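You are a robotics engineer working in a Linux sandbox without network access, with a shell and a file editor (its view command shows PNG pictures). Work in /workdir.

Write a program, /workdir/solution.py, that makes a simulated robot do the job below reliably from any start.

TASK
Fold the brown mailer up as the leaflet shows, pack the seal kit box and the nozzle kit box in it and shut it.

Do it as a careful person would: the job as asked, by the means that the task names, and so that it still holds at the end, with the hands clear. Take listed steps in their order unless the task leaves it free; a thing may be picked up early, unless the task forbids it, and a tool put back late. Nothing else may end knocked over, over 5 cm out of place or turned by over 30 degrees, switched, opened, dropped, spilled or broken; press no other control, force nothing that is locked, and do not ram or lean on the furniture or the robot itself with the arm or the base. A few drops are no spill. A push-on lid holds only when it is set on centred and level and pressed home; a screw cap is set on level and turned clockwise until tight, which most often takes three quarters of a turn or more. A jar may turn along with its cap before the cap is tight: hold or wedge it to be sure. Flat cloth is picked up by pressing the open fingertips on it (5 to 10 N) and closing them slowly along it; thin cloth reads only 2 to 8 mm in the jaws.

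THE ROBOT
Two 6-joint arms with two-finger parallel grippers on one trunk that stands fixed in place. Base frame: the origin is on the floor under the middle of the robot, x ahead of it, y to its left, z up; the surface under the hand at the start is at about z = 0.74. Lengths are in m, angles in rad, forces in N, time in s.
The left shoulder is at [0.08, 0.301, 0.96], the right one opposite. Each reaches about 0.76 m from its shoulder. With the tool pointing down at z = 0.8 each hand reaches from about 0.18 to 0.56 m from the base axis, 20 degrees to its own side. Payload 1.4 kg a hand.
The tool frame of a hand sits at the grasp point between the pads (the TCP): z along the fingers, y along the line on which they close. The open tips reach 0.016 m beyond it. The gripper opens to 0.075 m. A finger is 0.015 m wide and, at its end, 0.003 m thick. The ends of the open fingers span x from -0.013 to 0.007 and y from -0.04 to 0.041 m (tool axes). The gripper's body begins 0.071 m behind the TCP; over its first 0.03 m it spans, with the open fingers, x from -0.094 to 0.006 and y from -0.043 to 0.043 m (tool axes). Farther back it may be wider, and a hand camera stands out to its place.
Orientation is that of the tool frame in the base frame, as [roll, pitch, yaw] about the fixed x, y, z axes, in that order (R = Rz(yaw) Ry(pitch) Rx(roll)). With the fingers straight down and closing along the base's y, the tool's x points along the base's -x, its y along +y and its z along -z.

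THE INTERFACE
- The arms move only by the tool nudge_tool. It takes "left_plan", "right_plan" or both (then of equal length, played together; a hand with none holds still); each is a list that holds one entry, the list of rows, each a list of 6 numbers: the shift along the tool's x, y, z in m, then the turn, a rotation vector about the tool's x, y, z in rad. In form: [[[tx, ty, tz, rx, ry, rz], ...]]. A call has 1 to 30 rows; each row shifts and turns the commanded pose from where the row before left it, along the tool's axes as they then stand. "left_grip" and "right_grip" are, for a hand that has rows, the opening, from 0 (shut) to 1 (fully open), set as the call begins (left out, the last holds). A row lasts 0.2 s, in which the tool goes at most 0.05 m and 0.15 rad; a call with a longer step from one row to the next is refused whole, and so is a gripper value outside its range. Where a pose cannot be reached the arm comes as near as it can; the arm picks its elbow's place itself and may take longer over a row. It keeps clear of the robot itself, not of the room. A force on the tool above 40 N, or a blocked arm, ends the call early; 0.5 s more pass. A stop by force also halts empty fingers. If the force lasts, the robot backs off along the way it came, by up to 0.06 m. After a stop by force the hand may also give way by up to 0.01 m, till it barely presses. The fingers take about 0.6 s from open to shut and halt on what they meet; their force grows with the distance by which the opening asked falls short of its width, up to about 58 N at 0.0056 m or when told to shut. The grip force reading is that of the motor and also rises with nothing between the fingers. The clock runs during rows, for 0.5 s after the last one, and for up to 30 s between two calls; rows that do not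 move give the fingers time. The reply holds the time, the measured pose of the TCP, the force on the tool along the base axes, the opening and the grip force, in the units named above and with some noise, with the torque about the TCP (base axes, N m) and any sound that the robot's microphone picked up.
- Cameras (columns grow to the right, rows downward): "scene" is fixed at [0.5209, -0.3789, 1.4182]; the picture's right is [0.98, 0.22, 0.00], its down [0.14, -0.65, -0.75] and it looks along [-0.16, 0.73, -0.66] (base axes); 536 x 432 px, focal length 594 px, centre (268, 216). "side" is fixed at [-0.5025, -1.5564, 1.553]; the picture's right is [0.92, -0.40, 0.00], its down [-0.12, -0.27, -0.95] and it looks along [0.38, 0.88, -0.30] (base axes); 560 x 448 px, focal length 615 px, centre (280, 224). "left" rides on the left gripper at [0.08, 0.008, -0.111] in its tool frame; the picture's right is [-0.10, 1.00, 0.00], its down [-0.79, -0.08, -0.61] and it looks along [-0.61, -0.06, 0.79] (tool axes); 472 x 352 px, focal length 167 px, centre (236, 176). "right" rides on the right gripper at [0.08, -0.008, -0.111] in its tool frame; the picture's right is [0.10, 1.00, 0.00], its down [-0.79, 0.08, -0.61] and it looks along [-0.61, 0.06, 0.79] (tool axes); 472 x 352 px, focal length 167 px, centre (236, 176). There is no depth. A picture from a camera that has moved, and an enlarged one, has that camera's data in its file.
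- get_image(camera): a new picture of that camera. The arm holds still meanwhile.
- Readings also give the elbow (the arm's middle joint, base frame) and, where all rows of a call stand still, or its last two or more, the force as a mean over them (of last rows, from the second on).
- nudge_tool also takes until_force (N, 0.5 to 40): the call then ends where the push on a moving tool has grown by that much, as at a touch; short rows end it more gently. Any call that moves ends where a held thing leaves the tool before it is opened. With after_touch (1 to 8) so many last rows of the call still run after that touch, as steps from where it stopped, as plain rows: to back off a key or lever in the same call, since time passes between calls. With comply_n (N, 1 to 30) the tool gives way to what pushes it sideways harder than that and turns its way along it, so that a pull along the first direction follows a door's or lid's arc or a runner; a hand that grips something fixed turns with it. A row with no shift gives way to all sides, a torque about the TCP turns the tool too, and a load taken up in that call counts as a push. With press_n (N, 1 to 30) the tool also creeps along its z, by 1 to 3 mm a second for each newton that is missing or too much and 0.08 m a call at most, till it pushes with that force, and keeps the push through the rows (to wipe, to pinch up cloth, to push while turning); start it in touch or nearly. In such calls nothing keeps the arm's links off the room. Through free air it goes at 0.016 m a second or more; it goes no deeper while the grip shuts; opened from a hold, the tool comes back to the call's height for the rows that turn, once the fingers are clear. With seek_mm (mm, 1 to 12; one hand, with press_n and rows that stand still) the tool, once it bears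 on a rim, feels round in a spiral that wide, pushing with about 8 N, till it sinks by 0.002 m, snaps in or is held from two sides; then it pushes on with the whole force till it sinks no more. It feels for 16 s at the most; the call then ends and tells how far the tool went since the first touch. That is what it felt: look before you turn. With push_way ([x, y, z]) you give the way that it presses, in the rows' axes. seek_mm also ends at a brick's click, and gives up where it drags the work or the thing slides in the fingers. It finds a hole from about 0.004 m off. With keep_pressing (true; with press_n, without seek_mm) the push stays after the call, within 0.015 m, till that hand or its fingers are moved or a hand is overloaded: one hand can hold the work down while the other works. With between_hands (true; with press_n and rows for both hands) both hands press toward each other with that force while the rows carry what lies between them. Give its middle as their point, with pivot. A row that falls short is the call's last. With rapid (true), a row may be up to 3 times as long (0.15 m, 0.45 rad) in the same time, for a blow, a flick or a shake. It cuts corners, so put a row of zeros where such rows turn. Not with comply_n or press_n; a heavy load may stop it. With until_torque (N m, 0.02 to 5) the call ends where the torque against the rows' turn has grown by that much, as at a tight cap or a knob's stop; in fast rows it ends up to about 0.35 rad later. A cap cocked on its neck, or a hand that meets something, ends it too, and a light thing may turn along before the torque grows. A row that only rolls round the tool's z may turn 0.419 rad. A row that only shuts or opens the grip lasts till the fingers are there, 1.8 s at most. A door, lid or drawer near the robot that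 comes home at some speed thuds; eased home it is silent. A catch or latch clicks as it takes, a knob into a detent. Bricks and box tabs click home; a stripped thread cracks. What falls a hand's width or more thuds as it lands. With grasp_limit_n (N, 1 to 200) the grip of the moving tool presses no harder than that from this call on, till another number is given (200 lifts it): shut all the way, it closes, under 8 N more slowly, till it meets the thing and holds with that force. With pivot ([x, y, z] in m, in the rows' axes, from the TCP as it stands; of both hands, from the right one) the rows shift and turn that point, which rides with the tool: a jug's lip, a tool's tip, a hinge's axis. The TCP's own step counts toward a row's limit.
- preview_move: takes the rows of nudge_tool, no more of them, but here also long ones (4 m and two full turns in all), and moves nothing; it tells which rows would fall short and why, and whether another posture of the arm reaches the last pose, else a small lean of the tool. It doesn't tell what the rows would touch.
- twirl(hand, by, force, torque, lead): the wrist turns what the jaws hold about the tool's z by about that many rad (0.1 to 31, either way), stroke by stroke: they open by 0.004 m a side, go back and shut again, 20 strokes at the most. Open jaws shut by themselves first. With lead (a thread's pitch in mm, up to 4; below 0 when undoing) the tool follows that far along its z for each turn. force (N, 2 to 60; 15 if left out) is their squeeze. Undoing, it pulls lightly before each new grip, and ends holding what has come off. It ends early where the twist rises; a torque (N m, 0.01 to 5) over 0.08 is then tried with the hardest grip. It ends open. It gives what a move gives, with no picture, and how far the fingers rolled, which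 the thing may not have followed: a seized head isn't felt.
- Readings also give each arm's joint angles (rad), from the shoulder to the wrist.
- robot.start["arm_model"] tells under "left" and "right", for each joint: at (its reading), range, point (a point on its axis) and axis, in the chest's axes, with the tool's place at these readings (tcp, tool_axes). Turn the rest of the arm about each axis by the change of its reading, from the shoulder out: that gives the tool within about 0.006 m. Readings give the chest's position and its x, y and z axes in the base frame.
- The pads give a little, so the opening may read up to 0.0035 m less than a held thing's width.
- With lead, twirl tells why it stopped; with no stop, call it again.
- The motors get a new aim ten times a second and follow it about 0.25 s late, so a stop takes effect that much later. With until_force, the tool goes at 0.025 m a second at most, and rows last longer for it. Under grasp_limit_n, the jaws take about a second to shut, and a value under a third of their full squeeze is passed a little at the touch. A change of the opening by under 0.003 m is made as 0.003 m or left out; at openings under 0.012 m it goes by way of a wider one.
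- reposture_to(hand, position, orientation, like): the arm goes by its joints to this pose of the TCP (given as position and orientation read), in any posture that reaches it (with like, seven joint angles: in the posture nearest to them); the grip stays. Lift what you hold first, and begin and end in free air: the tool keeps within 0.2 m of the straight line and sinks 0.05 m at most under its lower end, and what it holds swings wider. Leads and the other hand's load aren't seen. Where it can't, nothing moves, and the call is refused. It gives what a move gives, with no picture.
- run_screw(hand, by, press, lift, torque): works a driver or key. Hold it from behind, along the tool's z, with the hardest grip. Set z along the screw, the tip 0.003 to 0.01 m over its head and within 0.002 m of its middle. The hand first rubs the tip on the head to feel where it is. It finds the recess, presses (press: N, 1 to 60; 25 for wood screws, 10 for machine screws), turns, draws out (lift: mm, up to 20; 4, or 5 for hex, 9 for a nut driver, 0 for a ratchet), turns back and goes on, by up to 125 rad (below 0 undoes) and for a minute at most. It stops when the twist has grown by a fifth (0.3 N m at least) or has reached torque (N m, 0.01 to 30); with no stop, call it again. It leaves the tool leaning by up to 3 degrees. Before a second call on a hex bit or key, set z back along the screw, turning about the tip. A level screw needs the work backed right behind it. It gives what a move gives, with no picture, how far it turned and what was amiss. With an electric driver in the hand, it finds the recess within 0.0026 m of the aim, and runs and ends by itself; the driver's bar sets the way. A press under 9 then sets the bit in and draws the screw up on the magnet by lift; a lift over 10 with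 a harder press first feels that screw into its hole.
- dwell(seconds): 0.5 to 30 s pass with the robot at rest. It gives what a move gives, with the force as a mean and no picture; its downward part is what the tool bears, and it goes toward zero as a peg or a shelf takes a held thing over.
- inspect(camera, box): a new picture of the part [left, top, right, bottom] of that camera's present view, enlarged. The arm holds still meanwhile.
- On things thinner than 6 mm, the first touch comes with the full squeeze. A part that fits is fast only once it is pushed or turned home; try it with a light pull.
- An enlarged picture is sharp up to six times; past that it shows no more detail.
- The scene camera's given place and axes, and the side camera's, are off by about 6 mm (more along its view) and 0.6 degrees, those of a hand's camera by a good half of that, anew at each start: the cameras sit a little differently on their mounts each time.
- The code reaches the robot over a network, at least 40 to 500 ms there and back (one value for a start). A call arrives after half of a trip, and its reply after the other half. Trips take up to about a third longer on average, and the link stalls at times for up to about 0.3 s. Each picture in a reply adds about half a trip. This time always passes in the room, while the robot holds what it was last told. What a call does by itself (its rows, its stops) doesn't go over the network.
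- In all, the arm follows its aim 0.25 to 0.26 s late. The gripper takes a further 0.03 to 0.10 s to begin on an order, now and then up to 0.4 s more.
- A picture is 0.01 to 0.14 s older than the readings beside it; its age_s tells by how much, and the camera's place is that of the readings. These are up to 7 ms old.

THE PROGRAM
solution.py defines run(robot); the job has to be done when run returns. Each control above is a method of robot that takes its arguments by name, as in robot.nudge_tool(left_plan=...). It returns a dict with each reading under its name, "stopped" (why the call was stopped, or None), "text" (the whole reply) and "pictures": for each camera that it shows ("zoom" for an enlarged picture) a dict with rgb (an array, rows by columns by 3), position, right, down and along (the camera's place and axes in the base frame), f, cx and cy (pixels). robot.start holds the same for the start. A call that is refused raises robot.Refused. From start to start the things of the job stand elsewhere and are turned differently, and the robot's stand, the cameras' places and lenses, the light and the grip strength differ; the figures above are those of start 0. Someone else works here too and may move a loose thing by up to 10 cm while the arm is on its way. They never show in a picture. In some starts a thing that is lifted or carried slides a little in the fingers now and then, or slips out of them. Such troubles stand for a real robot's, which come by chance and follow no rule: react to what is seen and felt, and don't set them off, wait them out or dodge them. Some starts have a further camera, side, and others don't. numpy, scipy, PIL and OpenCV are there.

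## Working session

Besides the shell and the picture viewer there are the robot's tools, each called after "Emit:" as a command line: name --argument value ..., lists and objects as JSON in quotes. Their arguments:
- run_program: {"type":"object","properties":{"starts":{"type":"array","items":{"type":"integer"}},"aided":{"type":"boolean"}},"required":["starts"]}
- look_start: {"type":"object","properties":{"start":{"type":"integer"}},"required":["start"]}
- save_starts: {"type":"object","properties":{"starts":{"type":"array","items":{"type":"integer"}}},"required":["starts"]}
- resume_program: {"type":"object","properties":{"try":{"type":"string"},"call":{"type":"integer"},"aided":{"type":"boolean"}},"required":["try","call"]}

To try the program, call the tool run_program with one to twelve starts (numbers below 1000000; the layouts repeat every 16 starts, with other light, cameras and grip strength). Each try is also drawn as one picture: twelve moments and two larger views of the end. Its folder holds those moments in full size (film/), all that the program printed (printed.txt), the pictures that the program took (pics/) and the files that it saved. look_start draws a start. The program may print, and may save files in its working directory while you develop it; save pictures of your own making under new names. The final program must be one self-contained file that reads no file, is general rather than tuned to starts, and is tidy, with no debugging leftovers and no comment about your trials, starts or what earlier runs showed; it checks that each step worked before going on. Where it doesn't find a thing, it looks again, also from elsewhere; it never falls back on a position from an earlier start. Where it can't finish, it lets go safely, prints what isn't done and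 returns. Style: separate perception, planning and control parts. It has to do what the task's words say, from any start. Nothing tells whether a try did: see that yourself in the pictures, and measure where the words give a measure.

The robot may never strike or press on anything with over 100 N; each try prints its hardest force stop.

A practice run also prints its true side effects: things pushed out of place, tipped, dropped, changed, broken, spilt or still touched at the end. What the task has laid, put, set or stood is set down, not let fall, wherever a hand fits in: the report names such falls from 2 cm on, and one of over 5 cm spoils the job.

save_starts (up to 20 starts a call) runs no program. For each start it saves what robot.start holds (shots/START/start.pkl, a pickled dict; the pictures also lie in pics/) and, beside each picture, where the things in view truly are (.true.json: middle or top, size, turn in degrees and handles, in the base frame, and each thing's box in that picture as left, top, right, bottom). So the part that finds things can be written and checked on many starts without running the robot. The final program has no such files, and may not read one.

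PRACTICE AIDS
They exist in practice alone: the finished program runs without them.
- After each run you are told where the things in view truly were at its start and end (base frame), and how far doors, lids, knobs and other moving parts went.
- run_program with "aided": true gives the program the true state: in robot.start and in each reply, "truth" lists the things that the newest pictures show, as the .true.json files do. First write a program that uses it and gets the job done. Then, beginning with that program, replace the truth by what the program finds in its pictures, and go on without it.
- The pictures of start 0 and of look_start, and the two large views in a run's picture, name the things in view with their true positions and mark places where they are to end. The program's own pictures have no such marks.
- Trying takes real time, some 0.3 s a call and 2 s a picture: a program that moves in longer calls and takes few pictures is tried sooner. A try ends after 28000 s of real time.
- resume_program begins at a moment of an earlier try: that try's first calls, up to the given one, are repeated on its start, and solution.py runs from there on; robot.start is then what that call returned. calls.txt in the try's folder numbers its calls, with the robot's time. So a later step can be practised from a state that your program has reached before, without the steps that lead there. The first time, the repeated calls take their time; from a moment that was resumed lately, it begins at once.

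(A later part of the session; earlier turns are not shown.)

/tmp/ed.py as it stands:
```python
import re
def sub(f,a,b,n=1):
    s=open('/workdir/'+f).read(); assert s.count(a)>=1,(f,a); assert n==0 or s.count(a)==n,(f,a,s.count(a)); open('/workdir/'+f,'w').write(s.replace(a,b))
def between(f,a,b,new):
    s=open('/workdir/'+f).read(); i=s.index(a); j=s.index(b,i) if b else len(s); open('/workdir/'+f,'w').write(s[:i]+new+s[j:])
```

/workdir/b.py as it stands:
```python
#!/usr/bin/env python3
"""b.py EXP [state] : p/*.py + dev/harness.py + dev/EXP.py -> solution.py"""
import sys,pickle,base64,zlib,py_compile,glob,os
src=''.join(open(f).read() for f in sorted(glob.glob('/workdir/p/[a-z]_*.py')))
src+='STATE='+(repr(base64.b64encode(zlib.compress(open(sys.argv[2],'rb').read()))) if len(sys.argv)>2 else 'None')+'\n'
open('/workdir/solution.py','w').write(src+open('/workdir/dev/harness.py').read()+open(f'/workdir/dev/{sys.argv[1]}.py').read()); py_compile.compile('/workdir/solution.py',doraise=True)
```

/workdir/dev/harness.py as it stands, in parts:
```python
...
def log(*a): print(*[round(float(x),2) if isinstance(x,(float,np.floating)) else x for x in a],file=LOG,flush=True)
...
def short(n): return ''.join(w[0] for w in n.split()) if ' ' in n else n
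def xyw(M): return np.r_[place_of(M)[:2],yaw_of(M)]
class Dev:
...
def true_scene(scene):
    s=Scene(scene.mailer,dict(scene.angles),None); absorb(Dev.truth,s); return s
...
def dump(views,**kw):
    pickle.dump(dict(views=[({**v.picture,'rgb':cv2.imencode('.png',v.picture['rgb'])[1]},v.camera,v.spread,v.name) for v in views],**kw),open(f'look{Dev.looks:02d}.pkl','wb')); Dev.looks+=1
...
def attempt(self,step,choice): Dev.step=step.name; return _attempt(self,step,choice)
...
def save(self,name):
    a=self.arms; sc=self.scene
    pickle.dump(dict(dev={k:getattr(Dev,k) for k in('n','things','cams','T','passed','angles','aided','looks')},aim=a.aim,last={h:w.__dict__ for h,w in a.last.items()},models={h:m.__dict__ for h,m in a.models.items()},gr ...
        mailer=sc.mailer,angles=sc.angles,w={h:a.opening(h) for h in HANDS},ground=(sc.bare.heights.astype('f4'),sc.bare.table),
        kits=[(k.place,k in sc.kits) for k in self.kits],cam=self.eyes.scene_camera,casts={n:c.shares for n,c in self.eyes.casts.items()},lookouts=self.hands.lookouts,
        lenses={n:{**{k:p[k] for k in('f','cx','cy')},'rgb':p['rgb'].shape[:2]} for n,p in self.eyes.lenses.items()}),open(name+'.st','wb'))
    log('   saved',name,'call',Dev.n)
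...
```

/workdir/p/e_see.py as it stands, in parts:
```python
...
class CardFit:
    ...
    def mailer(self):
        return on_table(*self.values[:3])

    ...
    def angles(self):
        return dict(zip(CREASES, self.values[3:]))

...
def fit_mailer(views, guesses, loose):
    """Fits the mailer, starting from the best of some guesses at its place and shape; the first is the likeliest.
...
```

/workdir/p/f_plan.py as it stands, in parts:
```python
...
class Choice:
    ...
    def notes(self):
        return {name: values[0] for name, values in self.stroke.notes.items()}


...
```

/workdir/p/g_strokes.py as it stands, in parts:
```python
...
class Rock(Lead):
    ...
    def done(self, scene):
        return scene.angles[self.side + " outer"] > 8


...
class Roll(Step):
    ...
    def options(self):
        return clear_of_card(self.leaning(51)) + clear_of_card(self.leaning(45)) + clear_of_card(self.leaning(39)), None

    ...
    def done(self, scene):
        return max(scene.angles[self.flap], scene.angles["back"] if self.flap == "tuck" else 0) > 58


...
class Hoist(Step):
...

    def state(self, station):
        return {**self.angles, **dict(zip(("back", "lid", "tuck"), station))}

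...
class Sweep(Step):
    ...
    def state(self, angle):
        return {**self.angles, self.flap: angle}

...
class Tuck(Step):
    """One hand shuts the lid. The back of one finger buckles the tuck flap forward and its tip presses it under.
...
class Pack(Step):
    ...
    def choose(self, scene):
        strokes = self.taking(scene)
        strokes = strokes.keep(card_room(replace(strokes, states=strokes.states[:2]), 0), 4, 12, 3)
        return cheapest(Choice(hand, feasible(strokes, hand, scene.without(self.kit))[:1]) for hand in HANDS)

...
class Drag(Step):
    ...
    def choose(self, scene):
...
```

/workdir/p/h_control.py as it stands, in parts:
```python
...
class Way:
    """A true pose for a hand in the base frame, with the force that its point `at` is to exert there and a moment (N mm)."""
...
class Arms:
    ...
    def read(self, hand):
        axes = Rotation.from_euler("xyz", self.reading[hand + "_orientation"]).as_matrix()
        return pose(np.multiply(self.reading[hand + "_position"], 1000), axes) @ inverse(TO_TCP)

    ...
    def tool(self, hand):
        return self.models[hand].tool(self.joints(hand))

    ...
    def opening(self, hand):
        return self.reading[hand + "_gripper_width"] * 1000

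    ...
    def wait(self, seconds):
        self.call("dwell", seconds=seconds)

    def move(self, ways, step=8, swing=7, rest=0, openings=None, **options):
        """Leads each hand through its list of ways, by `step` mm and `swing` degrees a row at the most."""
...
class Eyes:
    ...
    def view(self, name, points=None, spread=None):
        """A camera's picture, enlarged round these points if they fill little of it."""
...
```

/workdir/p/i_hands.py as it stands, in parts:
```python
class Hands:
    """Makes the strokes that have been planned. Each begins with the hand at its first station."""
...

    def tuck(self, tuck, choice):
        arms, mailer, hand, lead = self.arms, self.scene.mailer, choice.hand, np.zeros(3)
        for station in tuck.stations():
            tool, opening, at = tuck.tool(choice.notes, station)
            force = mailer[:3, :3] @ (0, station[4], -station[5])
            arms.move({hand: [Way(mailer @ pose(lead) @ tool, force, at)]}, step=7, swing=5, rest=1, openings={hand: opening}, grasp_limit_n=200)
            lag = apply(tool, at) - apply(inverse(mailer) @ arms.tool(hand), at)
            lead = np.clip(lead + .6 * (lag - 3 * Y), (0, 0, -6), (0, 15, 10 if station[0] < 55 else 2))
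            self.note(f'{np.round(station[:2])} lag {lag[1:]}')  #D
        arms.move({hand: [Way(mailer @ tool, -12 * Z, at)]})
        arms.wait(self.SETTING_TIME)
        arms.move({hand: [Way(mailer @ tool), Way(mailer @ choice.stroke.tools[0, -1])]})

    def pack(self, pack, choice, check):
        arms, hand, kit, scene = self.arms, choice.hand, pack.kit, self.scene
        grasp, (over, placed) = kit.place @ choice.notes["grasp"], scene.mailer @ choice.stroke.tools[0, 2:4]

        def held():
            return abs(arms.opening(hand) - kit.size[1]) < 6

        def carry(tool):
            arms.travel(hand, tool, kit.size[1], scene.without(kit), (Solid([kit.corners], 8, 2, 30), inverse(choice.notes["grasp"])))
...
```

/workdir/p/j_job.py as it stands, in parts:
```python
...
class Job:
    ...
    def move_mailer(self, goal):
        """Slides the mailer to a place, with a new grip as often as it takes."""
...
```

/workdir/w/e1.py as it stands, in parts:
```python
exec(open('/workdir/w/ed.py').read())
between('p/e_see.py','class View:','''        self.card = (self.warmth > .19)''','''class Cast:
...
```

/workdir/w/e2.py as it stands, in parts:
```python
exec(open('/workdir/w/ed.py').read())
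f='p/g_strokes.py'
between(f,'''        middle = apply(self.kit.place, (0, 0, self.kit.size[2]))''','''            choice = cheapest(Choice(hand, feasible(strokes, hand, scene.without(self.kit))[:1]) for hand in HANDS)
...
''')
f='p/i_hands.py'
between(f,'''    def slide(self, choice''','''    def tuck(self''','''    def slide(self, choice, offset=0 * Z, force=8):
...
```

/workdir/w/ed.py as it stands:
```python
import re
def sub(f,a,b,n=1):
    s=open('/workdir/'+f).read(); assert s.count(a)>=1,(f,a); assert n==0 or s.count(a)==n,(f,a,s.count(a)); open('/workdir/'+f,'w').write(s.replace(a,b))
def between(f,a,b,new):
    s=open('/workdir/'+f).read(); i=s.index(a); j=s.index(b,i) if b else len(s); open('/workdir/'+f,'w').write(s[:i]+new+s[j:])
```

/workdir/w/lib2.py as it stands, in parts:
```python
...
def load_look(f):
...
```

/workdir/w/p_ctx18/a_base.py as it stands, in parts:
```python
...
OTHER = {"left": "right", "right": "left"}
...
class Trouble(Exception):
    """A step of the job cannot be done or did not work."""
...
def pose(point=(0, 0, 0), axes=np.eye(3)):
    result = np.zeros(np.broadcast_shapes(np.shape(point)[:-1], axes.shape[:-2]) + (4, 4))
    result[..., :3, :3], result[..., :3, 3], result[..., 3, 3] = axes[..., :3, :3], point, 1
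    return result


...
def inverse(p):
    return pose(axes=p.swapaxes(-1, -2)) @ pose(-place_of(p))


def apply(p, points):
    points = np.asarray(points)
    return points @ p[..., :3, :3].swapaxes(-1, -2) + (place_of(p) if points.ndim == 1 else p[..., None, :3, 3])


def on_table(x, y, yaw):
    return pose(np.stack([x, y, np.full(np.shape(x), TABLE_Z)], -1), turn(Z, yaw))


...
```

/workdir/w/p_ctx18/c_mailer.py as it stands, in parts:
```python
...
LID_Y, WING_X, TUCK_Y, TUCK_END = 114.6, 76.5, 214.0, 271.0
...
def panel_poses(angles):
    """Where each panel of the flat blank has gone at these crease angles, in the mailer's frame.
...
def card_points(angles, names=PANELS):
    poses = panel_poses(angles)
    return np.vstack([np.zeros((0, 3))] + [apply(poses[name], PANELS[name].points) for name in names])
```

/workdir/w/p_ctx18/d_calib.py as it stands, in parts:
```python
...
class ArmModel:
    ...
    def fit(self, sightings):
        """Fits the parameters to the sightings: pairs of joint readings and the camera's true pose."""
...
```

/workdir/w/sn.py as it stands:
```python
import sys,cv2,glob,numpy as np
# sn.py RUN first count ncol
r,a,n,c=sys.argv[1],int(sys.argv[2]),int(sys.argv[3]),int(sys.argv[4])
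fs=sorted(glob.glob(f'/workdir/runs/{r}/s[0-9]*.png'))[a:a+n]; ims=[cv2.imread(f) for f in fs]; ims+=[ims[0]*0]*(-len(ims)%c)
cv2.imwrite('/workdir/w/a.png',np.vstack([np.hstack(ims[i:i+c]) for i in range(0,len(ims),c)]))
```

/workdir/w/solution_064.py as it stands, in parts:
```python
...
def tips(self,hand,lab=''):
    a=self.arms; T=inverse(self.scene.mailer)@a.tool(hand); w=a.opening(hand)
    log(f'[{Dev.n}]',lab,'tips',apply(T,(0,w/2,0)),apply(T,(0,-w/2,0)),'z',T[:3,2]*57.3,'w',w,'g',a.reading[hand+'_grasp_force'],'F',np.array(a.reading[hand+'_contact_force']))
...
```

```bash
cd /workdir && cat > dev/t6.py <<'E'
def film(j,cam,every):
    def note(self,lab):
        a=self.arms; Mi=inverse(self.scene.mailer); Dev.truth=[]
        if not lab.startswith('['): return log(lab)
        st=[float(x) for x in lab[1:].split(']')[0].split()]
        if not every(st): return log(f'   [{Dev.n}]',lab)
        ang={**self.scene.angles,'lid':st[0],'tuck':st[1]}
        vs=[self.eyes.view(n,apply(self.scene.mailer,card_points(ang))) for n in (cam,'scene')]
        im=cv2.resize(vs[0].picture['rgb'],(400,320),interpolation=cv2.INTER_AREA); cv2.putText(im,f'{Dev.n} {lab[:12]}',(4,18),0,.6,(255,255,0),2)
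        cv2.imwrite(f's{Dev.k:03d}.png',im[...,::-1]); Dev.k+=1
        t=true_scene(self.scene); dump(vs,guesses=[(self.scene.mailer,ang)],loose=['lid','tuck'],truth=(t.mailer,t.angles),tool=a.tool(Dev.hand),w=a.opening(Dev.hand))
        T=inverse(t.mailer)@a.tool(Dev.hand); P=panel_poses(t.angles); tips=[apply(T,(0,s*a.opening(Dev.hand)/2,0)) for s in (1,-1)]; tips.sort(key=lambda p:p[1])
        r1=apply(inverse(P['tuck']),tips[0])[1:]-(TUCK_Y,0); r2=apply(inverse(P['lid']),tips[1])[1:]-(TUCK_Y,0)
        log(f'   [{Dev.n}]',lab,f'w{a.opening(Dev.hand):.1f} dM={xyw(Mi@t.mailer)}',*[f'{short(k)}={t.angles[k]:.0f}' for k in ('lid','tuck') if k in Dev.seen],r1,r2,f'look{Dev.looks-1}')
    Hands.note=note
def stations(self):
    lid, tuck, flat = self.angles["lid"], self.angles["tuck"], self.FLAT
    if lid>=22: return _stations(self)
    curl = [(6, 18, flat, 75, 0, 1.3), (7, 36, flat, 75, 0, 1.8), (8, 55, flat, 75, 0, 2.2), (11, 72, flat - 4, 75, 0, 2.8),
            (14, 88, 28, 40, 0, 3.3), (17, 103, 10, 14, 0, 3.9), (20, 114, -4, 2, 0, 4), (25, 122, -4, -7, -.8, 3.5)]
    curl = [(max(station[0], lid * (lid < 22)), *station[1:]) for station in curl if station[1] >= min(tuck, 110)]
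    lower = [(lid, 122, lid - 29, -8, -force / 4, force) for lid, force in ((35, 3), (45, 3), (55, 3), (63, 3))]
    press = [(68, 118, 36, -6, -1, 3), (70, 101, 22, 44, -1, 3.5), (72, 100, 10, 48, -1, 4), (75, 98, 2, 54, -1, 5),
             (79, 96, 0, 62, -1, 6), (85, 92, 0, 70, 0, 6.5), (92, 88, 0, 70, 0, 7)]
    return [(lid, tuck, *curl[0][2:4], 0, 0)] + curl + lower + press
_stations=Tuck.stations; Tuck.stations=stations
def main(j):
    s=Tuck(angles=dict(j.scene.angles)); o=s.options[0]; s.options=(o[(o.notes['flip']==FLIP)],s.options[1])
    if PLACE: j.move_mailer(on_table(*PLACE))
    c=s.choose(j.scene); Dev.hand=c.hand
    film(j,OTHER[c.hand],lambda st:st[1]>=100)
    j.attempt(s,c)
    if not s.done(j.scene): save(j,'30')
FLIP=-1; PLACE=None
E
./b.py t6 runs/093_start86/22.st; grep "STEP shutting" -B4 runs/093_start86/log.txt | head -8 | cut -c1-200
```

```text
   [959] part R err[-3.4  5.7  4.4] w2.5 
   [960] part R err[-3.3  7.   4.3] w2.5 
   [961] eased R err[-3.4  6.2  3.8] w2.9 
   look70 [970] t=2300 ag=0.95/753 dM=[-7.1  5.   1.2]  ERR [-0.  -0.7 -0.3] lt+5 rt-4
STEP shutting the lid right 0.2 x=0.0 flip=-1.0 pitch=0.0
--
   [996] [85 92] lag [-7.4  5.4] R err[ 2.7 -2.5 -6.6] w70.3 
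   [997] [92 88] lag [-7.5 -1. ] R err[ 2.4  3.8 -1.2] w70.3 
```

```bash
cd /workdir && grep "saved 22" -A4 runs/093_start86/log.txt | cut -c1-160; python3 - <<'E'
exec(open('/workdir/w/ed.py').read())
sub('dev/t6.py',"""    s=Tuck(angles=dict(j.scene.angles)); o=s.options[0]; s.options=(o[(o.notes['flip']==FLIP)],s.options[1])
    if PLACE: j.move_mailer(on_table(*PLACE))
    c=s.choose(j.scene)""","""    if PLACE: j.move_mailer(on_table(*PLACE))
    s=Tuck(angles=dict(j.scene.angles)); o=s.options[0]; s.options=(o[(o.notes['flip']==FLIP)],s.options[1])
    c=s.choose(j.scene)""")
E
```

```text
   saved 22 call 951
   places 3302 2383 tried 6 rough 1.17 best 2.42 shutting the lid
MOVE [521.  -55.2 -89.9] [ 440. -140.  -90.]
STEP moving the mailer right 0.3 x=50.0 flip=1.0 pitch=0.0
   [959] part R err[-3.4  5.7  4.4] w2.5 
```

```bash
cd /workdir && sed -i 's/^FLIP=.*/FLIP=-1; PLACE=(440,-140,-90)/' dev/t6.py && ./b.py t6 runs/093_start86/22.st
```

```text
(no output)
```

Emit:
resume_program --try "093_start86" --call 951 --aided true

```text
start 86: the program ran to its end; ended at 2185 s after 74 calls; force stops 0; side effects: none; picture: runs/095_start86/film.png
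truly, at the start (base frame, m): brown mailer middle [0.46, -0.192, 0.741], turned -107.0 degrees; seal kit box middle [0.728, -0.09, 0.75], turned 170.0 degrees; brown mailer inside top [0.464, -0.193, 0.743], turned -107.0 degrees; nozzle kit box middle [0.366, -0.459, 0.75], turned 64.0 degrees; brown mailer left front ear middle [0.413, -0.066, 0.741], turned to -0.0 degrees (shut 90.0, open 0.0); port cap middle [0.212, -0.456, 0.751], turned -135.0 degrees; brown mailer front wall middle [0.381, -0.168, 0.741], turned to 0.0 degrees (shut 90.0, open 0.0); brown mailer right front ear middle [0.351, -0.272, 0.741], turned to -0.0 degrees (shut 90.0, open 0.0); brown mailer right inner wall middle [0.406, -0.373, 0.741], turned to -0.0 degrees (shut 90.0, open 0.0); brown mailer right wall top middle [0.416, -0.34, 0.741], turned to -0.0 degrees (shut 90.0, open 0.0); inlet valve middle [0.253, -0.511, 0.753], turned -135.0 degrees; brown mailer right outer wall middle [0.426, -0.307, 0.741], turned to -0.0 degrees (shut 90.0, open 0.0); brown mailer left outer wall middle [0.495, -0.077, 0.741], turned to -0.0 degrees (shut 90.0, open 0.0); brown mailer left wall top middle [0.505, -0.044, 0.741], turned to -0.0 degrees (shut 90.0, open 0.0); brown mailer left inner wall middle [0.514, -0.011, 0.741], turned to -0.0 degrees (shut 90.0, open 0.0); port cap middle [0.168, -0.5, 0.751], turned -135.0 degrees
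truly, at the end (base frame, m): brown mailer middle [0.47, -0.118, 0.741], turned -88.0 degrees; seal kit box middle [0.465, -0.124, 0.753], turned -86.0 degrees; brown mailer inside top [0.474, -0.118, 0.743], turned -88.0 degrees; nozzle kit box middle [0.464, -0.12, 0.773], turned 94.0 degrees; inlet valve middle [0.253, -0.511, 0.753], turned -135.0 degrees; port cap middle [0.212, -0.456, 0.751], turned -135.0 degrees; inlet valve middle [0.295, -0.554, 0.753], turned -110.0 degrees; port cap middle [0.168, -0.5, 0.751], turned -135.0 degrees; inlet valve middle [0.338, -0.596, 0.753], turned -85.0 degrees; port cap middle [0.124, -0.544, 0.751], turned -135.0 degrees; port cap middle [0.08, -0.588, 0.751], turned -135.0 degrees; leaflet middle [0.411, -0.804, 0.873], turned -135.0 degrees; brown mailer left wall top middle [0.466, -0.033, 0.805], turned to 84.4 degrees (shut 90.0, open 0.0); brown mailer right wall top middle [0.473, -0.203, 0.804], turned to 92.8 degrees (shut 90.0, open 0.0); brown mailer left outer wall middle [0.466, -0.029, 0.773], turned to 89.6 degrees (shut 90.0, open 0.0); brown mailer right outer wall middle [0.473, -0.206, 0.773], turned to 89.6 degrees (shut 90.0, open 0.0)
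truly, parts that move: brown mailer left front ear turns from 90 (shut) to 0 (open) degrees: -0 at the start, -0 to 89.5 on the way, 89.5 at the end; brown mailer front wall turns from 90 (shut) to 0 (open) degrees: 0 at the start, 0 to 90.1 on the way, 90.1 at the end; brown mailer right front ear turns from 90 (shut) to 0 (open) degrees: -0 at the start, -0 to 89.5 on the way, 89.5 at the end; brown mailer right inner wall turns from 90 (shut) to 0 (open) degrees: -0 at the start, -0 to 86.5 on the way, 86.5 at the end; brown mailer right wall top turns from 90 (shut) to 0 (open) degrees: -0 at the start, -0 to 93.8 on the way, 92.8 at the end; brown mailer right outer wall turns from 90 (shut) to 0 (open) degrees: -0 at the start, -0 to 89.6 on the way, 89.6 at the end; brown mailer left outer wall turns from 90 (shut) to 0 (open) degrees: -0 at the start, -0 to 89.6 on the way, 89.6 at the end; brown mailer left wall top turns from 90 (shut) to 0 (open) degrees: -0 at the start, -0 to 85.2 on the way, 84.4 at the end
```

```bash
cd /workdir; R=$(ls runs | tail -1); cut -c1-200 runs/$R/log.txt; python3 w/sn.py $R 0 12 4
```

```text
MOVE [521.  -55.2 -89.9] [ 440. -140.  -90.]
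STEP moving the mailer right 0.3 x=50.0 flip=1.0 pitch=0.0
   [959] part R err[-5.   5.   1.9] w2.5 
   [960] part R err[-4.2  6.2  1.7] w2.5 
   [961] eased R err[-4.3  5.4  1.3] w2.9 
   look70 [970] t=44 ag=0.95/747 dM=[-7.7  3.6  1.2]  ERR [0.2 0.1 0. ] lt+5 rt-4
STEP shutting the lid right 0.1 x=0.0 flip=-1.0 pitch=0.0
   [976] [ 4. -2.] lag [ 1.3 -3. ]
   [977] [ 6 18] lag [-5.3 -5. ]
   [978] [ 7 36] lag [-4.3 -3.6]
   [979] [ 8 55] lag [-0.   6.9]
   [980] [11 72] lag [-1.8 -1.3]
   [981] [14 88] lag [1.9 0.8]
   [984] [ 17 103] lag [6.2 0.6] w52.9 dM=[-0.1  0.8 -0.2] lid=25 tuck=86 [28.2  3.4] [-15.4 -20.9] look71
   [987] [ 20 114] lag [ 7.8 -0.3] w43.0 dM=[-0.3  2.5 -0.3] lid=29 tuck=94 [28.5  4.2] [-30.  -5.] look72
   ! 988 stopped in row 3 (right hand): the held thing left the tool; the commanded pose is now the measured one
   [991] [ 25 122] lag [ 8.7 -4.9] w33.6 dM=[-0.2  4.  -0.2] lid=35 tuck=92 [24.8  4.2] [-26.5   1.4] look73
   ! 992 stopped in row 2 (right hand): the held thing left the tool; the commanded pose is now the measured one
   [995] [ 35 122] lag [ 3.8 14.1] w30.9 dM=[-0.1 27.4 -0.5] lid=63 tuck=62 [16.9  2.3] [-19.8   2. ] look74
   [998] [ 45 122] lag [0.4 8.7] w30.7 dM=[-0.1 27.4 -0.5] lid=68 tuck=56 [16.5  1.9] [-16.7  -1.5] look75
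   [1001] [ 55 122] lag [-1.2  5.2] w30.7 dM=[-0.1 27.4 -0.5] lid=74 tuck=52 [17.3  2.3] [-14.1  -3.4] look76
   [1004] [ 63 122] lag [ 1.9 13.2] w30.7 dM=[-0.  28.5 -0.5] lid=82 tuck=51 [24.1  2. ] [-9.4  1.6] look77
   [1007] [ 68 118] lag [ 2.8 11.4] w35.7 dM=[-0.  28.8 -0.5] lid=83 tuck=50 [30.1  2.3] [-9.   2.5] look78
   [1010] [ 70 101] lag [ 4.5 12.1] w43.7 dM=[-0.  28.8 -0.5] lid=82 tuck=39 [35.4  0.5] [-10.6   2.9] look79
   [1013] [ 72 100] lag [ 3.6 11.1] w47.7 dM=[-0.  28.8 -0.5] lid=82 tuck=39 [36.1 -9.9] [-10.8   3. ] look80
   [1014] [75 98] lag [ 1.7 10.6]
   [1015] [79 96] lag [-0.5 10.7]
   [1016] [85 92] lag [-4.2  5.5]
   [1017] [92 88] lag [-4.5 -0.6]
   settled right 9.72 1.21
   look81 [1025] t=135 ag=0.93/688 dM=[ 0.3 29.6 -0.3] lid=56 tuck=24 ERR [ 0.6 -1.1  0.2] lt+6
   saved 30 call 1025
took 135.43
```

View /workdir/w/a.png

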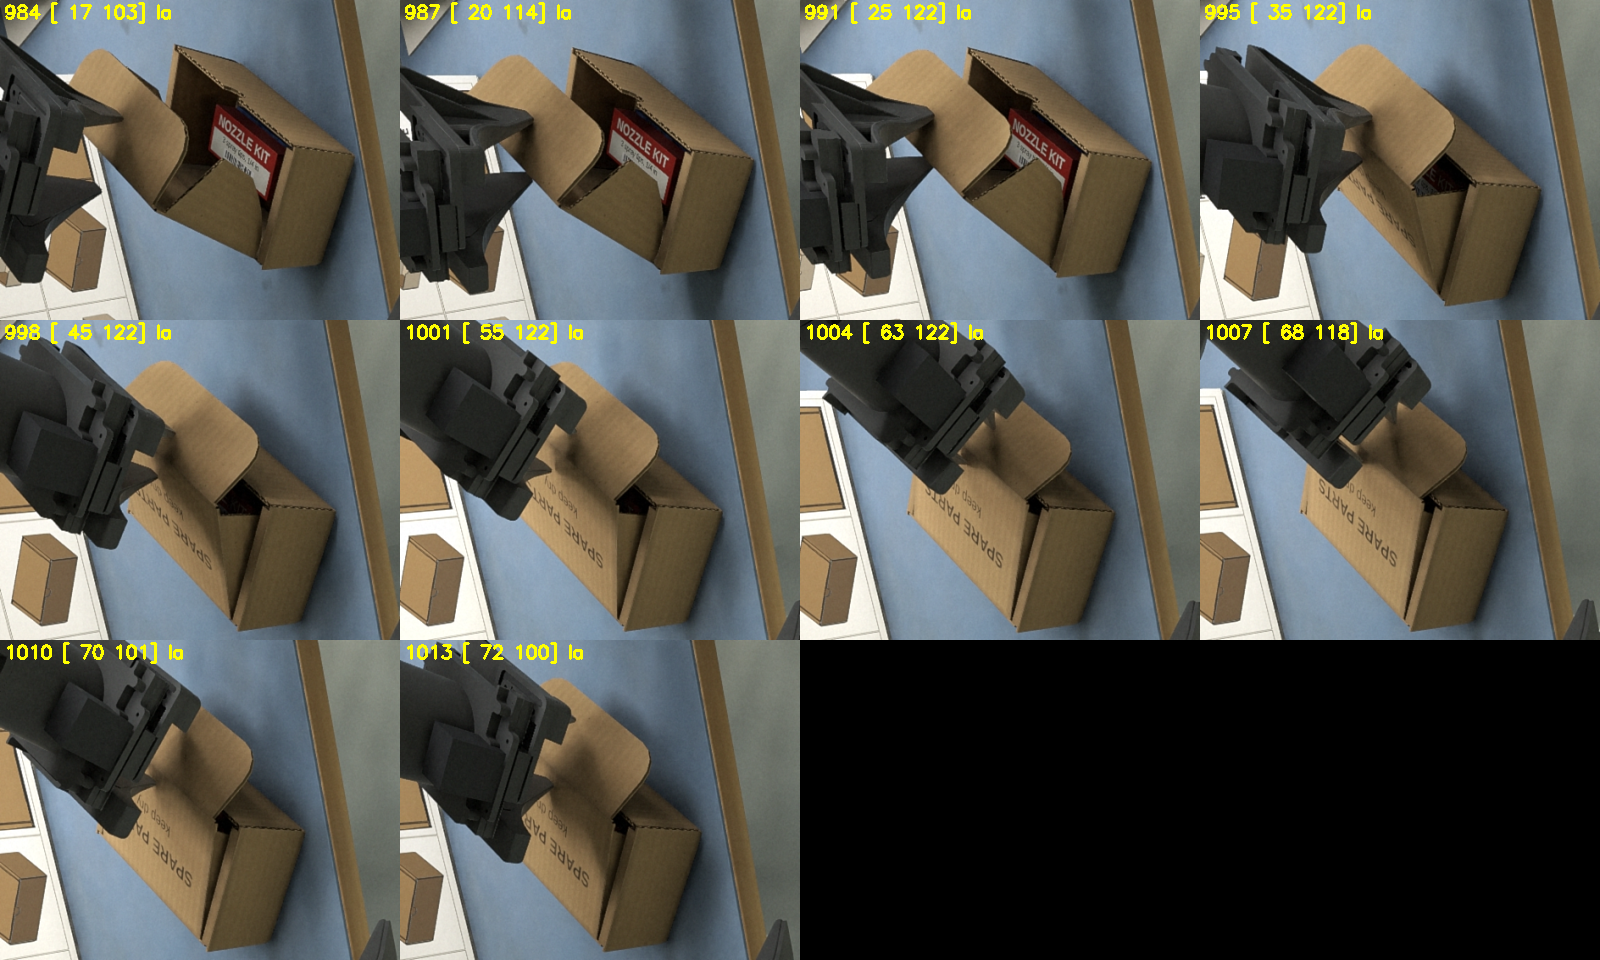

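```bash
cd /workdir && sed -n 288,325p p/e_see.py; cat w/lib2.py | sed -n 1,60p | grep -n "def load_look" -A12; cat > w/tk.py <<'E'
import sys,time
exec(open('/workdir/w/lib2.py').read())
for f in sys.argv[1:]:
    views,d=load_look(f)
    if 'truth' not in d: continue
    M,A=d['guesses'][0]; tm,ta=d['truth']; out=f"{f[-10:-4]} plan {A['lid']:.0f},{A['tuck']:.0f} true {ta['lid']:.0f},{ta['tuck']:.0f} {xyw(inverse(M)@tm)[1]:.1f} |"
    for vs in (views,views[:1]):
        t=time.time(); fit=fit_mailer(vs,[(M,A)],['lid','tuck']); out+=f" {fit.angles['lid']:.0f},{fit.angles['tuck']:.0f} {xyw(inverse(M)@fit.mailer)[1]:.1f} ag={fit.agreement:.2f}/{fit.count} {time.time()-t:.1f}s |"
    print(out)
E
python3 w/tk.py runs/095_start86/look*.pkl
```

```text
    for span in (1, .35):
        for index, most in zip((0, 1, 2, 0, 1), (24, 24, 6, 12, 12)):
            fit.scan(index, fit.values[index] + most * span * np.linspace(-1, 1, 9), fit.overlap)
        if span == 1:
            fit.scan(shapes, np.unique([start.expected[shapes] for start in starts], axis=0), likely)
        for name in loose:
            index = 3 + CREASES.index(name)
            trials = np.r_[fit.values[index], np.arange(-10, 131, 7) if span == 1 else fit.values[index] + np.arange(-9, 10, 3)]
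            fit.scan(index, np.minimum(trials, 92 if name == "lid" else 140), likely)
    fit.expected = fit.values.copy()
    fit.refine((10, 7, 5, 4, 3, 3))
    if fit.angles["lid"] < 70:
        return fit
    shut = CardFit(views, fit.mailer, fit.angles | SHUT, (3, 1)).refine((4, 3, 3))
    return fit if fit.overlap(fit.values) > shut.overlap(shut.values) + 50 else shut        # unless card stands out of it


def search_mailer(views, angles, near):
    """Places at which the mailer in this shape best covers the card's colour in the pictures."""
    x, y, yaw = grid(range(-150, 151, 12), range(-150, 151, 12), range(-60, 61, 8))
    places, points = near @ pose(np.c_[x, y, 0 * x], turn(Z, yaw)), card_points(angles)
    points = points[np.unique(np.floor(points / 30), axis=0, return_index=True)[1]]
    scores = sum(view.sample(cv2.GaussianBlur(view.evidence, (0, 0), view.f / 150), view.pixels(apply(places, points)), 0).sum(1) for view in views)
    for _ in range(3):
        yield places[scores.argmax()]
        scores[carry_length(places[scores.argmax()], places) < 50] = -np.inf


def locate_camera(view, blank):
    """Corrects the pose of a view's camera by the flat blank. Tells whether the picture allowed that."""
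    fit = CardFit([view], blank, {})
    for span in (2, .6):
        for index in range(fit.SHAPE + 3, fit.SHAPE + 6):
            fit.scan(index, fit.values[index] + fit.spreads[index] * np.linspace(-span, span, 13), fit.overlap)
    fit.refine((16, 12, 8, 6, 4, 3, 3))
    locate_camera.fit = fit  #D
    if fit.count < 90 or fit.agreement < .75:
36:def load_look(f):
37-    import os
38-    d=pickle.load(open(f,'rb')); V=[]; run=os.path.dirname(os.path.abspath(f))
39-    if run not in CASTS:
40-        CASTS[run]={n:Cast() for n in('scene','left','right')}
41-        for g in sorted(glob.glob(run+'/pics/00[0-9]_*.png'))[:12]:
42-            n=g.split('_')[-1][:-4]
43-            if n in CASTS[run]: View({'rgb':cv2.imread(g)[...,::-1],'f':1,'cx':0,'cy':0},None,(0,0),CASTS[run][n])
44-    for p,cam,spread,name in d['views']:
45-        p={**p,'rgb':cv2.imdecode(p['rgb'],1)}; v=View(p,cam,spread[::3],CASTS[run][name]); v.rgb,v.name=p['rgb'],name; V.append(v)
46-    return V,d
47-def overlay(fit):
48-    ims=[]; k=0
look71 plan 17,103 true 25,86 0.8 | 27,85 -1.2 ag=0.99/356 0.6s | 27,85 -1.3 ag=1.00/236 0.4s |
look72 plan 20,114 true 29,94 2.5 | 31,93 1.4 ag=0.99/377 0.6s | 31,93 0.5 ag=0.99/216 0.3s |
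look73 plan 25,122 true 35,92 4.0 | 36,91 2.5 ag=0.98/352 0.6s | 36,91 2.5 ag=0.99/213 0.4s |
look74 plan 35,122 true 63,62 27.4 | 64,60 25.8 ag=0.99/340 0.7s | 53,81 29.1 ag=0.86/166 0.4s |
look75 plan 45,122 true 68,56 27.4 | 57,27 25.6 ag=0.78/265 0.7s | 44,129 22.3 ag=0.76/145 0.4s |
look76 plan 55,122 true 74,52 27.4 | 76,51 26.1 ag=1.00/354 0.6s | 53,136 28.7 ag=0.75/126 0.4s |
look77 plan 63,122 true 82,51 28.5 | 83,50 27.4 ag=0.98/369 0.6s | 63,122 30.1 ag=0.73/141 0.3s |
look78 plan 68,118 true 83,50 28.8 | 84,49 27.9 ag=0.98/392 0.7s | 85,48 27.9 ag=0.97/178 0.4s |
look79 plan 70,101 true 82,39 28.8 | 83,38 27.8 ag=0.99/352 0.7s | 44,93 27.4 ag=0.73/150 0.4s |
look80 plan 72,100 true 82,39 28.8 | 56,28 27.3 ag=0.79/240 0.6s | 44,94 27.6 ag=0.74/123 0.3s |
```

```bash
cd /workdir && cp -r p w/p_ctx19 && python3 - <<'E'
exec(open('/workdir/w/ed.py').read())
between('p/g_strokes.py','''        lid, tuck, flat = self.angles["lid"], self.angles["tuck"], self.FLAT
''','''    def state(self, station):
        wings =''','''        lid, tuck, flat = self.angles["lid"], self.angles["tuck"], self.FLAT
        if lid < 22:
            curl = [(6, 18, flat, 75, 0, 1.3), (8, 36, flat, 75, 0, 1.6), (13, 55, flat, 75, 0, 1.6), (17, 72, flat - 4, 75, 0, 2.4),
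                    (18, 88, 28, 40, .5, 3), (19, 103, 10, 20, 1, 3.6), (20, 114, -4, 14, 1, 4), (21, 124, -4, 10, 1, 4.3)]
        else:
            curl = [(lid, 80, 10, 12, 1.3, .5), (min(lid, 46), 95, 10, 10, 2.5, .6), (min(lid, 38), 110, 8, 10, 3.4, 1.2), (35, 124, 6, 10, 3, 2)]
        curl = [(max(station[0], lid * (lid < 22)), *station[1:]) for station in curl if station[1] >= min(tuck, 110)]
        lower = [(curl[-1][0] + 1, 124, curl[-1][2], -1, 0, 3.6)] + [(lid, 124, lid - 29, -1, -.7, 3) for lid in (37, 47, 56, 63)]
        press = [(68, 118, 36, 0, -1, 3), (70, 101, 22, 46, -1, 3.5), (72, 100, 10, 50, -1, 4), (75, 98, 2, 54, -1, 5),
                 (79, 96, 0, 62, -1, 6), (85, 92, 0, 70, 0, 6.5), (92, 88, 0, 70, 0, 7)]
        return [(lid, tuck, *curl[0][2:4], 0, 0)] + curl + lower + press

    def spot(self, angles):
        """The point of the tuck flap that is under the fingertip."""
        return apply(panel_poses(angles)["tuck"], (0, TUCK_Y + self.REACH, 0))

''')
between('p/i_hands.py','''    def tuck(self, tuck, choice):''','''    def pack(self''','''    def watch(self, hand, guesses):
        """Sees how the lid and the tuck flap stand while a hand is at them. Tells whether the pictures show it."""
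        scene = self.scene
        views = [self.eyes.view(name, apply(scene.mailer, card_points(guesses[0]))) for name in ("scene", OTHER[hand])]
        fit = fit_mailer(views, [(scene.mailer, guess) for guess in guesses], ["lid", "tuck"])
        shown = fit.agreement > .88 and fit.count > 100
        self.watched(views, guesses, fit)  #D
        scene.mailer = fit.mailer if shown else scene.mailer
        scene.angles = scene.angles | {name: (fit.angles if shown else guesses[0])[name] for name in ("lid", "tuck")}
        return shown

    def tuck(self, tuck, choice):
        """Goes from station to station, and puts right what the pictures show of the flap, or else the readings of the hand."""
        arms, scene, hand, lead, squeeze = self.arms, self.scene, choice.hand, np.zeros(3), 0
        for station in tuck.stations():
            (tool, opening, at), state, (lid, bend, _, gap, back, down) = tuck.tool(choice.notes, station), tuck.state(station), station
            for _ in range(4):
                arms.move({hand: [Way(scene.mailer @ pose(lead) @ tool, scene.mailer[:3, :3] @ (0, back, -down), at)]}, step=7, swing=5, rest=1,
                          openings={hand: opening - squeeze * (gap <= 0)}, grasp_limit_n=200)
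                shown = bend > 80 and lid < 65 and self.watch(hand, [state, scene.angles, state | {"lid": lid + 20, "tuck": 55}])
                short = bend - scene.angles["tuck"] if shown else 0
                if shown:
                    lag = tuck.spot(state) - tuck.spot(state | {"lid": scene.angles["lid"], "tuck": bend if gap <= 0 else bend - short})
                else:
                    lag = apply(tool, at) - apply(inverse(scene.mailer) @ arms.tool(hand), at)
                self.note(f'{np.round(station[:2])} lag {lag[1:]} lead {lead[1:]} sq {squeeze:.0f}')  #D
                lead = np.clip(lead + (.7 if shown else .4) * lag, (0, -8, -20), (0, 25, 12))
                squeeze = np.clip(squeeze + .5 * short * (gap <= 0), 0, 16)
                if short < (9 if bend > 120 else 20):
                    break
            if short > 30 or short > 14 and bend > 120:
                break
        else:
            arms.move({hand: [Way(scene.mailer @ tool, -12 * Z, at)]})
            arms.wait(self.SETTING_TIME)
        arms.move({hand: [Way(scene.mailer @ tool)]}, rest=2, openings={hand: 70})
        arms.move({hand: [Way(pose(70 * Z) @ scene.mailer @ tool)]})
        if self.watch(hand, [state, state | {"lid": .6 * lid, "tuck": 30}, state | {"lid": .5 * lid, "tuck": 60}]) and not tuck.done(scene):
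            raise Trouble("the tuck flap has not gone in")

''')
open('/workdir/dev/harness.py','a').write('''
def watched(self,views,guesses,fit):
    if Dev.dry: return
    out=''
    if Dev.aided:
        t=true_scene(self.scene); hand='left' if views[1].name=='right' else 'right'; a=self.arms; Dev.truth=[]
        T=inverse(t.mailer)@a.tool(hand); P=panel_poses(t.angles); tips=sorted([apply(T,(0,s*a.opening(hand)/2,0)) for s in (1,-1)],key=lambda p:p[1])
        out=f"true {t.angles['lid']:.0f},{t.angles['tuck']:.0f} r{apply(inverse(P['tuck']),tips[0])[1]-TUCK_Y:.0f} r2{apply(inverse(P['lid']),tips[1])[1:]-(TUCK_Y,0)}"
    if Dev.film:
        im=cv2.resize(views[1].picture['rgb'],(400,320),interpolation=cv2.INTER_AREA); cv2.putText(im,f"{Dev.n} {guesses[0]['lid']:.0f},{guesses[0]['tuck']:.0f}",(4,18),0,.6,(255,255,0),2)
        cv2.imwrite(f's{Dev.k:03d}.png',im[...,::-1]); Dev.k+=1
    log(f"   seen {fit.angles['lid']:.0f},{fit.angles['tuck']:.0f} ag={fit.agreement:.2f}/{fit.count} dy={xyw(inverse(self.scene.mailer)@fit.mailer)[1]:.0f}",out)
Hands.watched=watched; Dev.film=False
''')
open('/workdir/dev/t7.py','w').write('''def main(j):
    Dev.film=True
    if PLACE: j.move_mailer(on_table(*PLACE))
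    for k in range(2):
        s=Tuck(angles=dict(j.scene.angles)); o=s.options[0]; s.options=(o[(o.notes['flip']==FLIP)],s.options[1])
        c=s.choose(j.scene); j.attempt(s,c)
        if s.done(j.scene): break
FLIP=-1; PLACE=(440,-140,-90)
''')
E
cat > tl.sh <<'E'
#!/bin/bash
# tl.sh [RUNDIR]: the tuck part of the log
R=${1:-runs/$(ls /workdir/runs | tail -1)}
sed -n '/STEP shutting/,$p' $R/log.txt | awk '/^   seen/{s=$0; next}{print $0 s; s=""}' | sed -E 's/ [LR] err\[[^]]*\]//g; s/ +/ /g; s/\[ /[/g; s/ \]/]/g; s/\(?(left|right) hand\)?: the held thing.*/slip/' | cut -c1-170
E
chmod +x tl.sh; ./b.py t7 runs/093_start86/22.st
```

```text
(no output)
```

Emit:
resume_program --try "093_start86" --call 951 --aided true

```text
start 86: the program ran to its end; ended at 2295 s after 140 calls; force stops 0; side effects: none; picture: runs/096_start86/film.png
truly, at the start (base frame, m): brown mailer middle [0.46, -0.192, 0.741], turned -107.0 degrees; seal kit box middle [0.728, -0.09, 0.75], turned 170.0 degrees; brown mailer inside top [0.464, -0.193, 0.743], turned -107.0 degrees; nozzle kit box middle [0.366, -0.459, 0.75], turned 64.0 degrees; brown mailer left front ear middle [0.413, -0.066, 0.741], turned to -0.0 degrees (shut 90.0, open 0.0); port cap middle [0.212, -0.456, 0.751], turned -135.0 degrees; brown mailer front wall middle [0.381, -0.168, 0.741], turned to 0.0 degrees (shut 90.0, open 0.0); brown mailer right front ear middle [0.351, -0.272, 0.741], turned to -0.0 degrees (shut 90.0, open 0.0); brown mailer right inner wall middle [0.406, -0.373, 0.741], turned to -0.0 degrees (shut 90.0, open 0.0); brown mailer right wall top middle [0.416, -0.34, 0.741], turned to -0.0 degrees (shut 90.0, open 0.0); inlet valve middle [0.253, -0.511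, 0.753], turned -135.0 degrees; brown mailer right outer wall middle [0.426, -0.307, 0.741], turned to -0.0 degrees (shut 90.0, open 0.0); brown mailer left outer wall middle [0.495, -0.077, 0.741], turned to -0.0 degrees (shut 90.0, open 0.0); brown mailer left wall top middle [0.505, -0.044, 0.741], turned to -0.0 degrees (shut 90.0, open 0.0); brown mailer left inner wall middle [0.514, -0.011, 0.741], turned to -0.0 degrees (shut 90.0, open 0.0); port cap middle [0.168, -0.5, 0.751], turned -135.0 degrees
truly, at the end (base frame, m): brown mailer inside top [0.486, -0.412, 0.743], turned -40.0 degrees; nozzle kit box middle [0.502, -0.394, 0.773], turned 140.0 degrees; leaflet middle [0.411, -0.804, 0.873], turned -135.0 degrees; inlet valve middle [0.338, -0.596, 0.753], turned -85.0 degrees; inlet valve middle [0.295, -0.554, 0.753], turned -110.0 degrees; inlet valve middle [0.253, -0.511, 0.753], turned -135.0 degrees; brown mailer left wall top middle [0.418, -0.361, 0.805], turned to 84.0 degrees (shut 90.0, open 0.0); brown mailer left outer wall middle [0.416, -0.359, 0.773], turned to 89.6 degrees (shut 90.0, open 0.0); brown mailer left lid wing middle [0.424, -0.368, 0.785], turned to 92.3 degrees (shut 90.0, open 0.0); brown mailer left inner wall middle [0.421, -0.363, 0.775], turned to 95.3 degrees (shut 90.0, open 0.0); brown mailer tuck flap middle [0.453, -0.453, 0.784], turned to 94.7 degrees (shut 90.0, open 0.0); port cap middle [0.124, -0.544, 0.751], turned -135.0 degrees; brown mailer front wall middle [0.451, -0.455, 0.773], turned to 89.3 degrees (shut 90.0, open 0.0); port cap middle [0.08, -0.588, 0.751], turned -135.0 degrees; port cap middle [0.168, -0.5, 0.751], turned -135.0 degrees; brown mailer right wall top middle [0.549, -0.47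, 0.804], turned to 92.4 degrees (shut 90.0, open 0.0)
truly, parts that move: brown mailer left front ear turns from 90 (shut) to 0 (open) degrees: -0 at the start, -0 to 89.4 on the way, 89.4 at the end; brown mailer front wall turns from 90 (shut) to 0 (open) degrees: 0 at the start, 0 to 89.6 on the way, 89.3 at the end; brown mailer right front ear turns from 90 (shut) to 0 (open) degrees: -0 at the start, -0 to 89.5 on the way, 89.5 at the end; brown mailer right inner wall turns from 90 (shut) to 0 (open) degrees: -0 at the start, -0 to 86.9 on the way, 86.9 at the end; brown mailer right wall top turns from 90 (shut) to 0 (open) degrees: -0 at the start, -0 to 93.8 on the way, 92.4 at the end; brown mailer right outer wall turns from 90 (shut) to 0 (open) degrees: -0 at the start, -0 to 89.6 on the way, 89.6 at the end; brown mailer left outer wall turns from 90 (shut) to 0 (open) degrees: -0 at the start, -0 to 89.6 on the way, 89.6 at the end; brown mailer left wall top turns from 90 (shut) to 0 (open) degrees: -0 at the start, -0 to 85.2 on the way, 84 at the end
shutting the lid: the tuck flap has not gone in
```

```bash
cd /workdir; ./tl.sh
```

```text
STEP shutting the lid right 0.2 x=0.0 flip=-1.0 pitch=0.0
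 [976] [4. -2.] lag [-0. -4.2] lead [0. 0.] sq 0 w50.0 
 [977] [6 18] lag [-5.5 -5.3] lead [-0. -1.7] sq 0 w55.9 
 [978] [8 36] lag [-2.6 -3.2] lead [-2.2 -3.8] sq 0 w55.9 
 [979] [13 55] lag [-1. 2.6] lead [-3.3 -5.1] sq 0 w55.9 
 [980] [17 72] lag [-0.2 -1.4] lead [-3.7 -4.] sq 0 w55.9 
 [983] [18 88] lag [-28.6 -45.9] lead [-3.8 -4.6] sq 0 w55.9 seen 22,-16 ag=0.95/317 dy=-2 true 20,79 r33 r2[12.1 -20.8]
 [986] [18 88] lag [-27. -43.7] lead [-8. -20.] sq 0 w55.9 seen 25,-24 ag=0.96/340 dy=0 true 24,92 r35 r2[0. -19.7]
 [989] [18 88] lag [-13.9 -40.7] lead [-8. -20.] sq 0 w55.9 seen 28,-14 ag=0.96/353 dy=-0 true 26,94 r34 r2[-2. -20.1]
 [992] [18 88] lag [-17.8 -41.3] lead [-8. -20.] sq 0 w55.9 seen 28,-20 ag=0.97/356 dy=0 true 26,94 r34 r2[-2.1 -20.1]
TROUBLE the tuck flap has not gone in seen 14,-14 ag=0.92/264 dy=-1 true 13,39 r73 r2[81.1 -29.8]
 [997] trouble w69.9 dM=[-1.1 2.6 -0.5] lid=13 tuck=39 lt=85 li=94 rt=94 ri=86
 look71 [1005] t=83 ag=0.95/810 dM=[-0.5 1.3 -0.3] lid=14 tuck=40 ERR [0.8 -0.8 0.4] lt+5 li-4 rt-4
STEP shutting the lid right 0.4 x=0.0 flip=-1.0 pitch=0.0
 [1012] [14. 40.] lag [-1. -4.] lead [0. 0.] sq 0 w55.9 
 [1013] [14. 55.] lag [1.5 2.6] lead [-0.4 -1.6] sq 0 w55.9 
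 [1014] [17 72] lag [1.7 2.1] lead [0.2 -0.5] sq 0 w55.9 
 [1017] [18 88] lag [-31. -46.6] lead [0.9 0.3] sq 0 w55.9 seen 21,-16 ag=0.94/295 dy=-1 true 20,80 r36 r2[11.4 -18.8]
 [1020] [18 88] lag [12.5 17.] lead [-8. -20.] sq 0 w55.9 seen 28,94 ag=0.98/396 dy=0 true 27,94 r37 r2[-4.1 -17.5]
 [1023] [19 103] lag [7.3 6.6] lead [0.7 -8.1] sq 0 w55.9 seen 25,102 ag=0.99/345 dy=-0 true 23,103 r37 r2[-24. -17.]
 [1026] [20 114] lag [1.8 1.2] lead [5.8 -3.4] sq 0 w56.1 seen 21,113 ag=0.97/373 dy=1 true 20,115 r38 r2[-41.7 -15.9]
 [1029] [21 124] lag [6.5 -3.] lead [7.1 -2.6] sq 0 w48.3 seen 22,114 ag=0.98/339 dy=11 true 22,116 r42 r2[-41.5 -4.6]
 [1032] [21 124] lag [20.2 -35.5] lead [11.6 -4.7] sq 0 w48.1 seen 24,58 ag=0.98/355 dy=19 true 23,116 r44 r2[-43.5 -1.9]
 [1035] [21 124] lag [37.5 -31.9] lead [25. -20.] sq 0 w48.9 seen 38,32 ag=0.91/334 dy=54 true 37,116 r45 r2[-51. 2.7]
 ! 1036 stopped in row 9 slip
 [1039] [21 124] lag [-2.2 46.9] lead [25. -20.] sq 0 w48.5 seen 52,13 ag=0.47/158 dy=31 true 82,113 r2 r2[-54.3 -7.8]
 [1042] [22 124] lag [-11.5 41.1] lead [24.1 -1.3] sq 0 w38.6 seen 52,17 ag=0.46/156 dy=33 true 80,126 r5 r2[-49.9 -10.2]
 [1045] [37 124] lag [7.9 18.2] lead [19.5 12.] sq 0 w37.8 seen 50,116 ag=0.93/340 dy=15 true 52,117 r29 r2[-39.9 2.3]
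 [1048] [47 124] lag [4.2 16.] lead [25. 12.] sq 4 w32.3 seen 58,125 ag=0.97/312 dy=12 true 58,125 r28 r2[-37.7 2.6]
 [1051] [56 124] lag [1.6 17.5] lead [25. 12.] sq 4 w32.3 seen 68,130 ag=0.99/310 dy=13 true 68,124 r27 r2[-36.9 2.5]
 [1054] [63 124] lag [-7.7 42.1] lead [25. 12.] sq 1 w37.0 seen 92,88 ag=0.99/341 dy=13 true 75,115 r29 r2[-37.4 2.5]
 ! 1055 stopped in row 3 slip
 [1058] [63 124] lag [0.2 8.6] lead [19.6 12.] sq 16 w20.6 seen 69,122 ag=1.00/327 dy=13 true 67,142 r26 r2[-31.2 3.2]
 [1059] [68 118] lag [-0.8 1.4] lead [19.8 12.] sq 16 w26.2 
 [1060] [70 101] lag [-4. 4.9] lead [19.5 12.] sq 16 w46.2 
 [1061] [72 100] lag [-4.3 4.3] lead [17.9 12.] sq 16 w50.2 
 [1062] [75 98] lag [10.6 22.] lead [16.1 12.] sq 16 w54.4 
 [1063] [79 96] lag [7.8 18.4] lead [20.4 12.] sq 16 w62.4 
 [1064] [85 92] lag [5.4 12.5] lead [23.5 12.] sq 16 w70.3 
 [1065] [92 88] lag [6. 5.7] lead [25. 12.] sq 16 w70.3 
 settled right 13.41 2.92 seen 92,88 ag=0.99/340 dy=-5 true 91,88 r-36 r2[-42.9 -35.]
 settled right 18.51 3.93
 look72 [1078] t=232 ag=0.01/2 dM=[21.4 -192.3 -13.7] lid=32 tuck=88 ERR [-226.4 134.9 -54.8] lid-53 tuck-7 lw+4 lt+6 li-5
 look73 [1086] t=249 ag=0.62/310 dM=[82.3 -0. -0.7] lid=92 lw=91 ERR [-8. 0.4 -0.1] tuck-7 lt+6 li-5
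 look74 [1091] t=258 ag=0.89/528 dM=[8.1 0.1 0.1] lid=85 tuck=82 lw=100 rw=71 ERR [0. 0.5 0.] tuck-13 lw+8 lt+6 li-5
took 257.65
```

```bash
cd /workdir && ls runs/096_start86/s0*.png | wc -l; python3 - <<'E'
import cv2,glob,numpy as np
fs=sorted(glob.glob('/workdir/runs/096_start86/s0*.png'))[-12:]
ims=[cv2.resize(cv2.imread(f),(400,320)) for f in fs]
cv2.imwrite('/workdir/w/a.png',np.vstack([np.hstack(ims[i:i+4]) for i in range(0,len(ims),4)]))
E
tail -n 32 runs/096_start86/calls.txt | head -22 | tr '\n' ';'
```

```text
21
1060 2229.3 s nudge_tool;1061 2230.9 s nudge_tool;1062 2232.4 s nudge_tool;1063 2233.6 s nudge_tool;1064 2234.8 s nudge_tool;1065 2236.2 s nudge_tool;1066 2237.8 s nudge_tool;1067 2248.6 s dwell;1068 2250.4 s nudge_tool;1069 2253.1 s nudge_tool;1070 2253.4 s inspect;1071 2253.8 s inspect;1072 2257.7 s nudge_tool;1073 2261.6 s nudge_tool;1074 2263.4 s nudge_tool;1075 2268.7 s nudge_tool;1076 2269.0 s inspect;1077 2269.4 s inspect;1078 2269.9 s inspect;1079 2271.3 s get_image;1080 2271.8 s get_image;1081 2272.2 s get_image;
```

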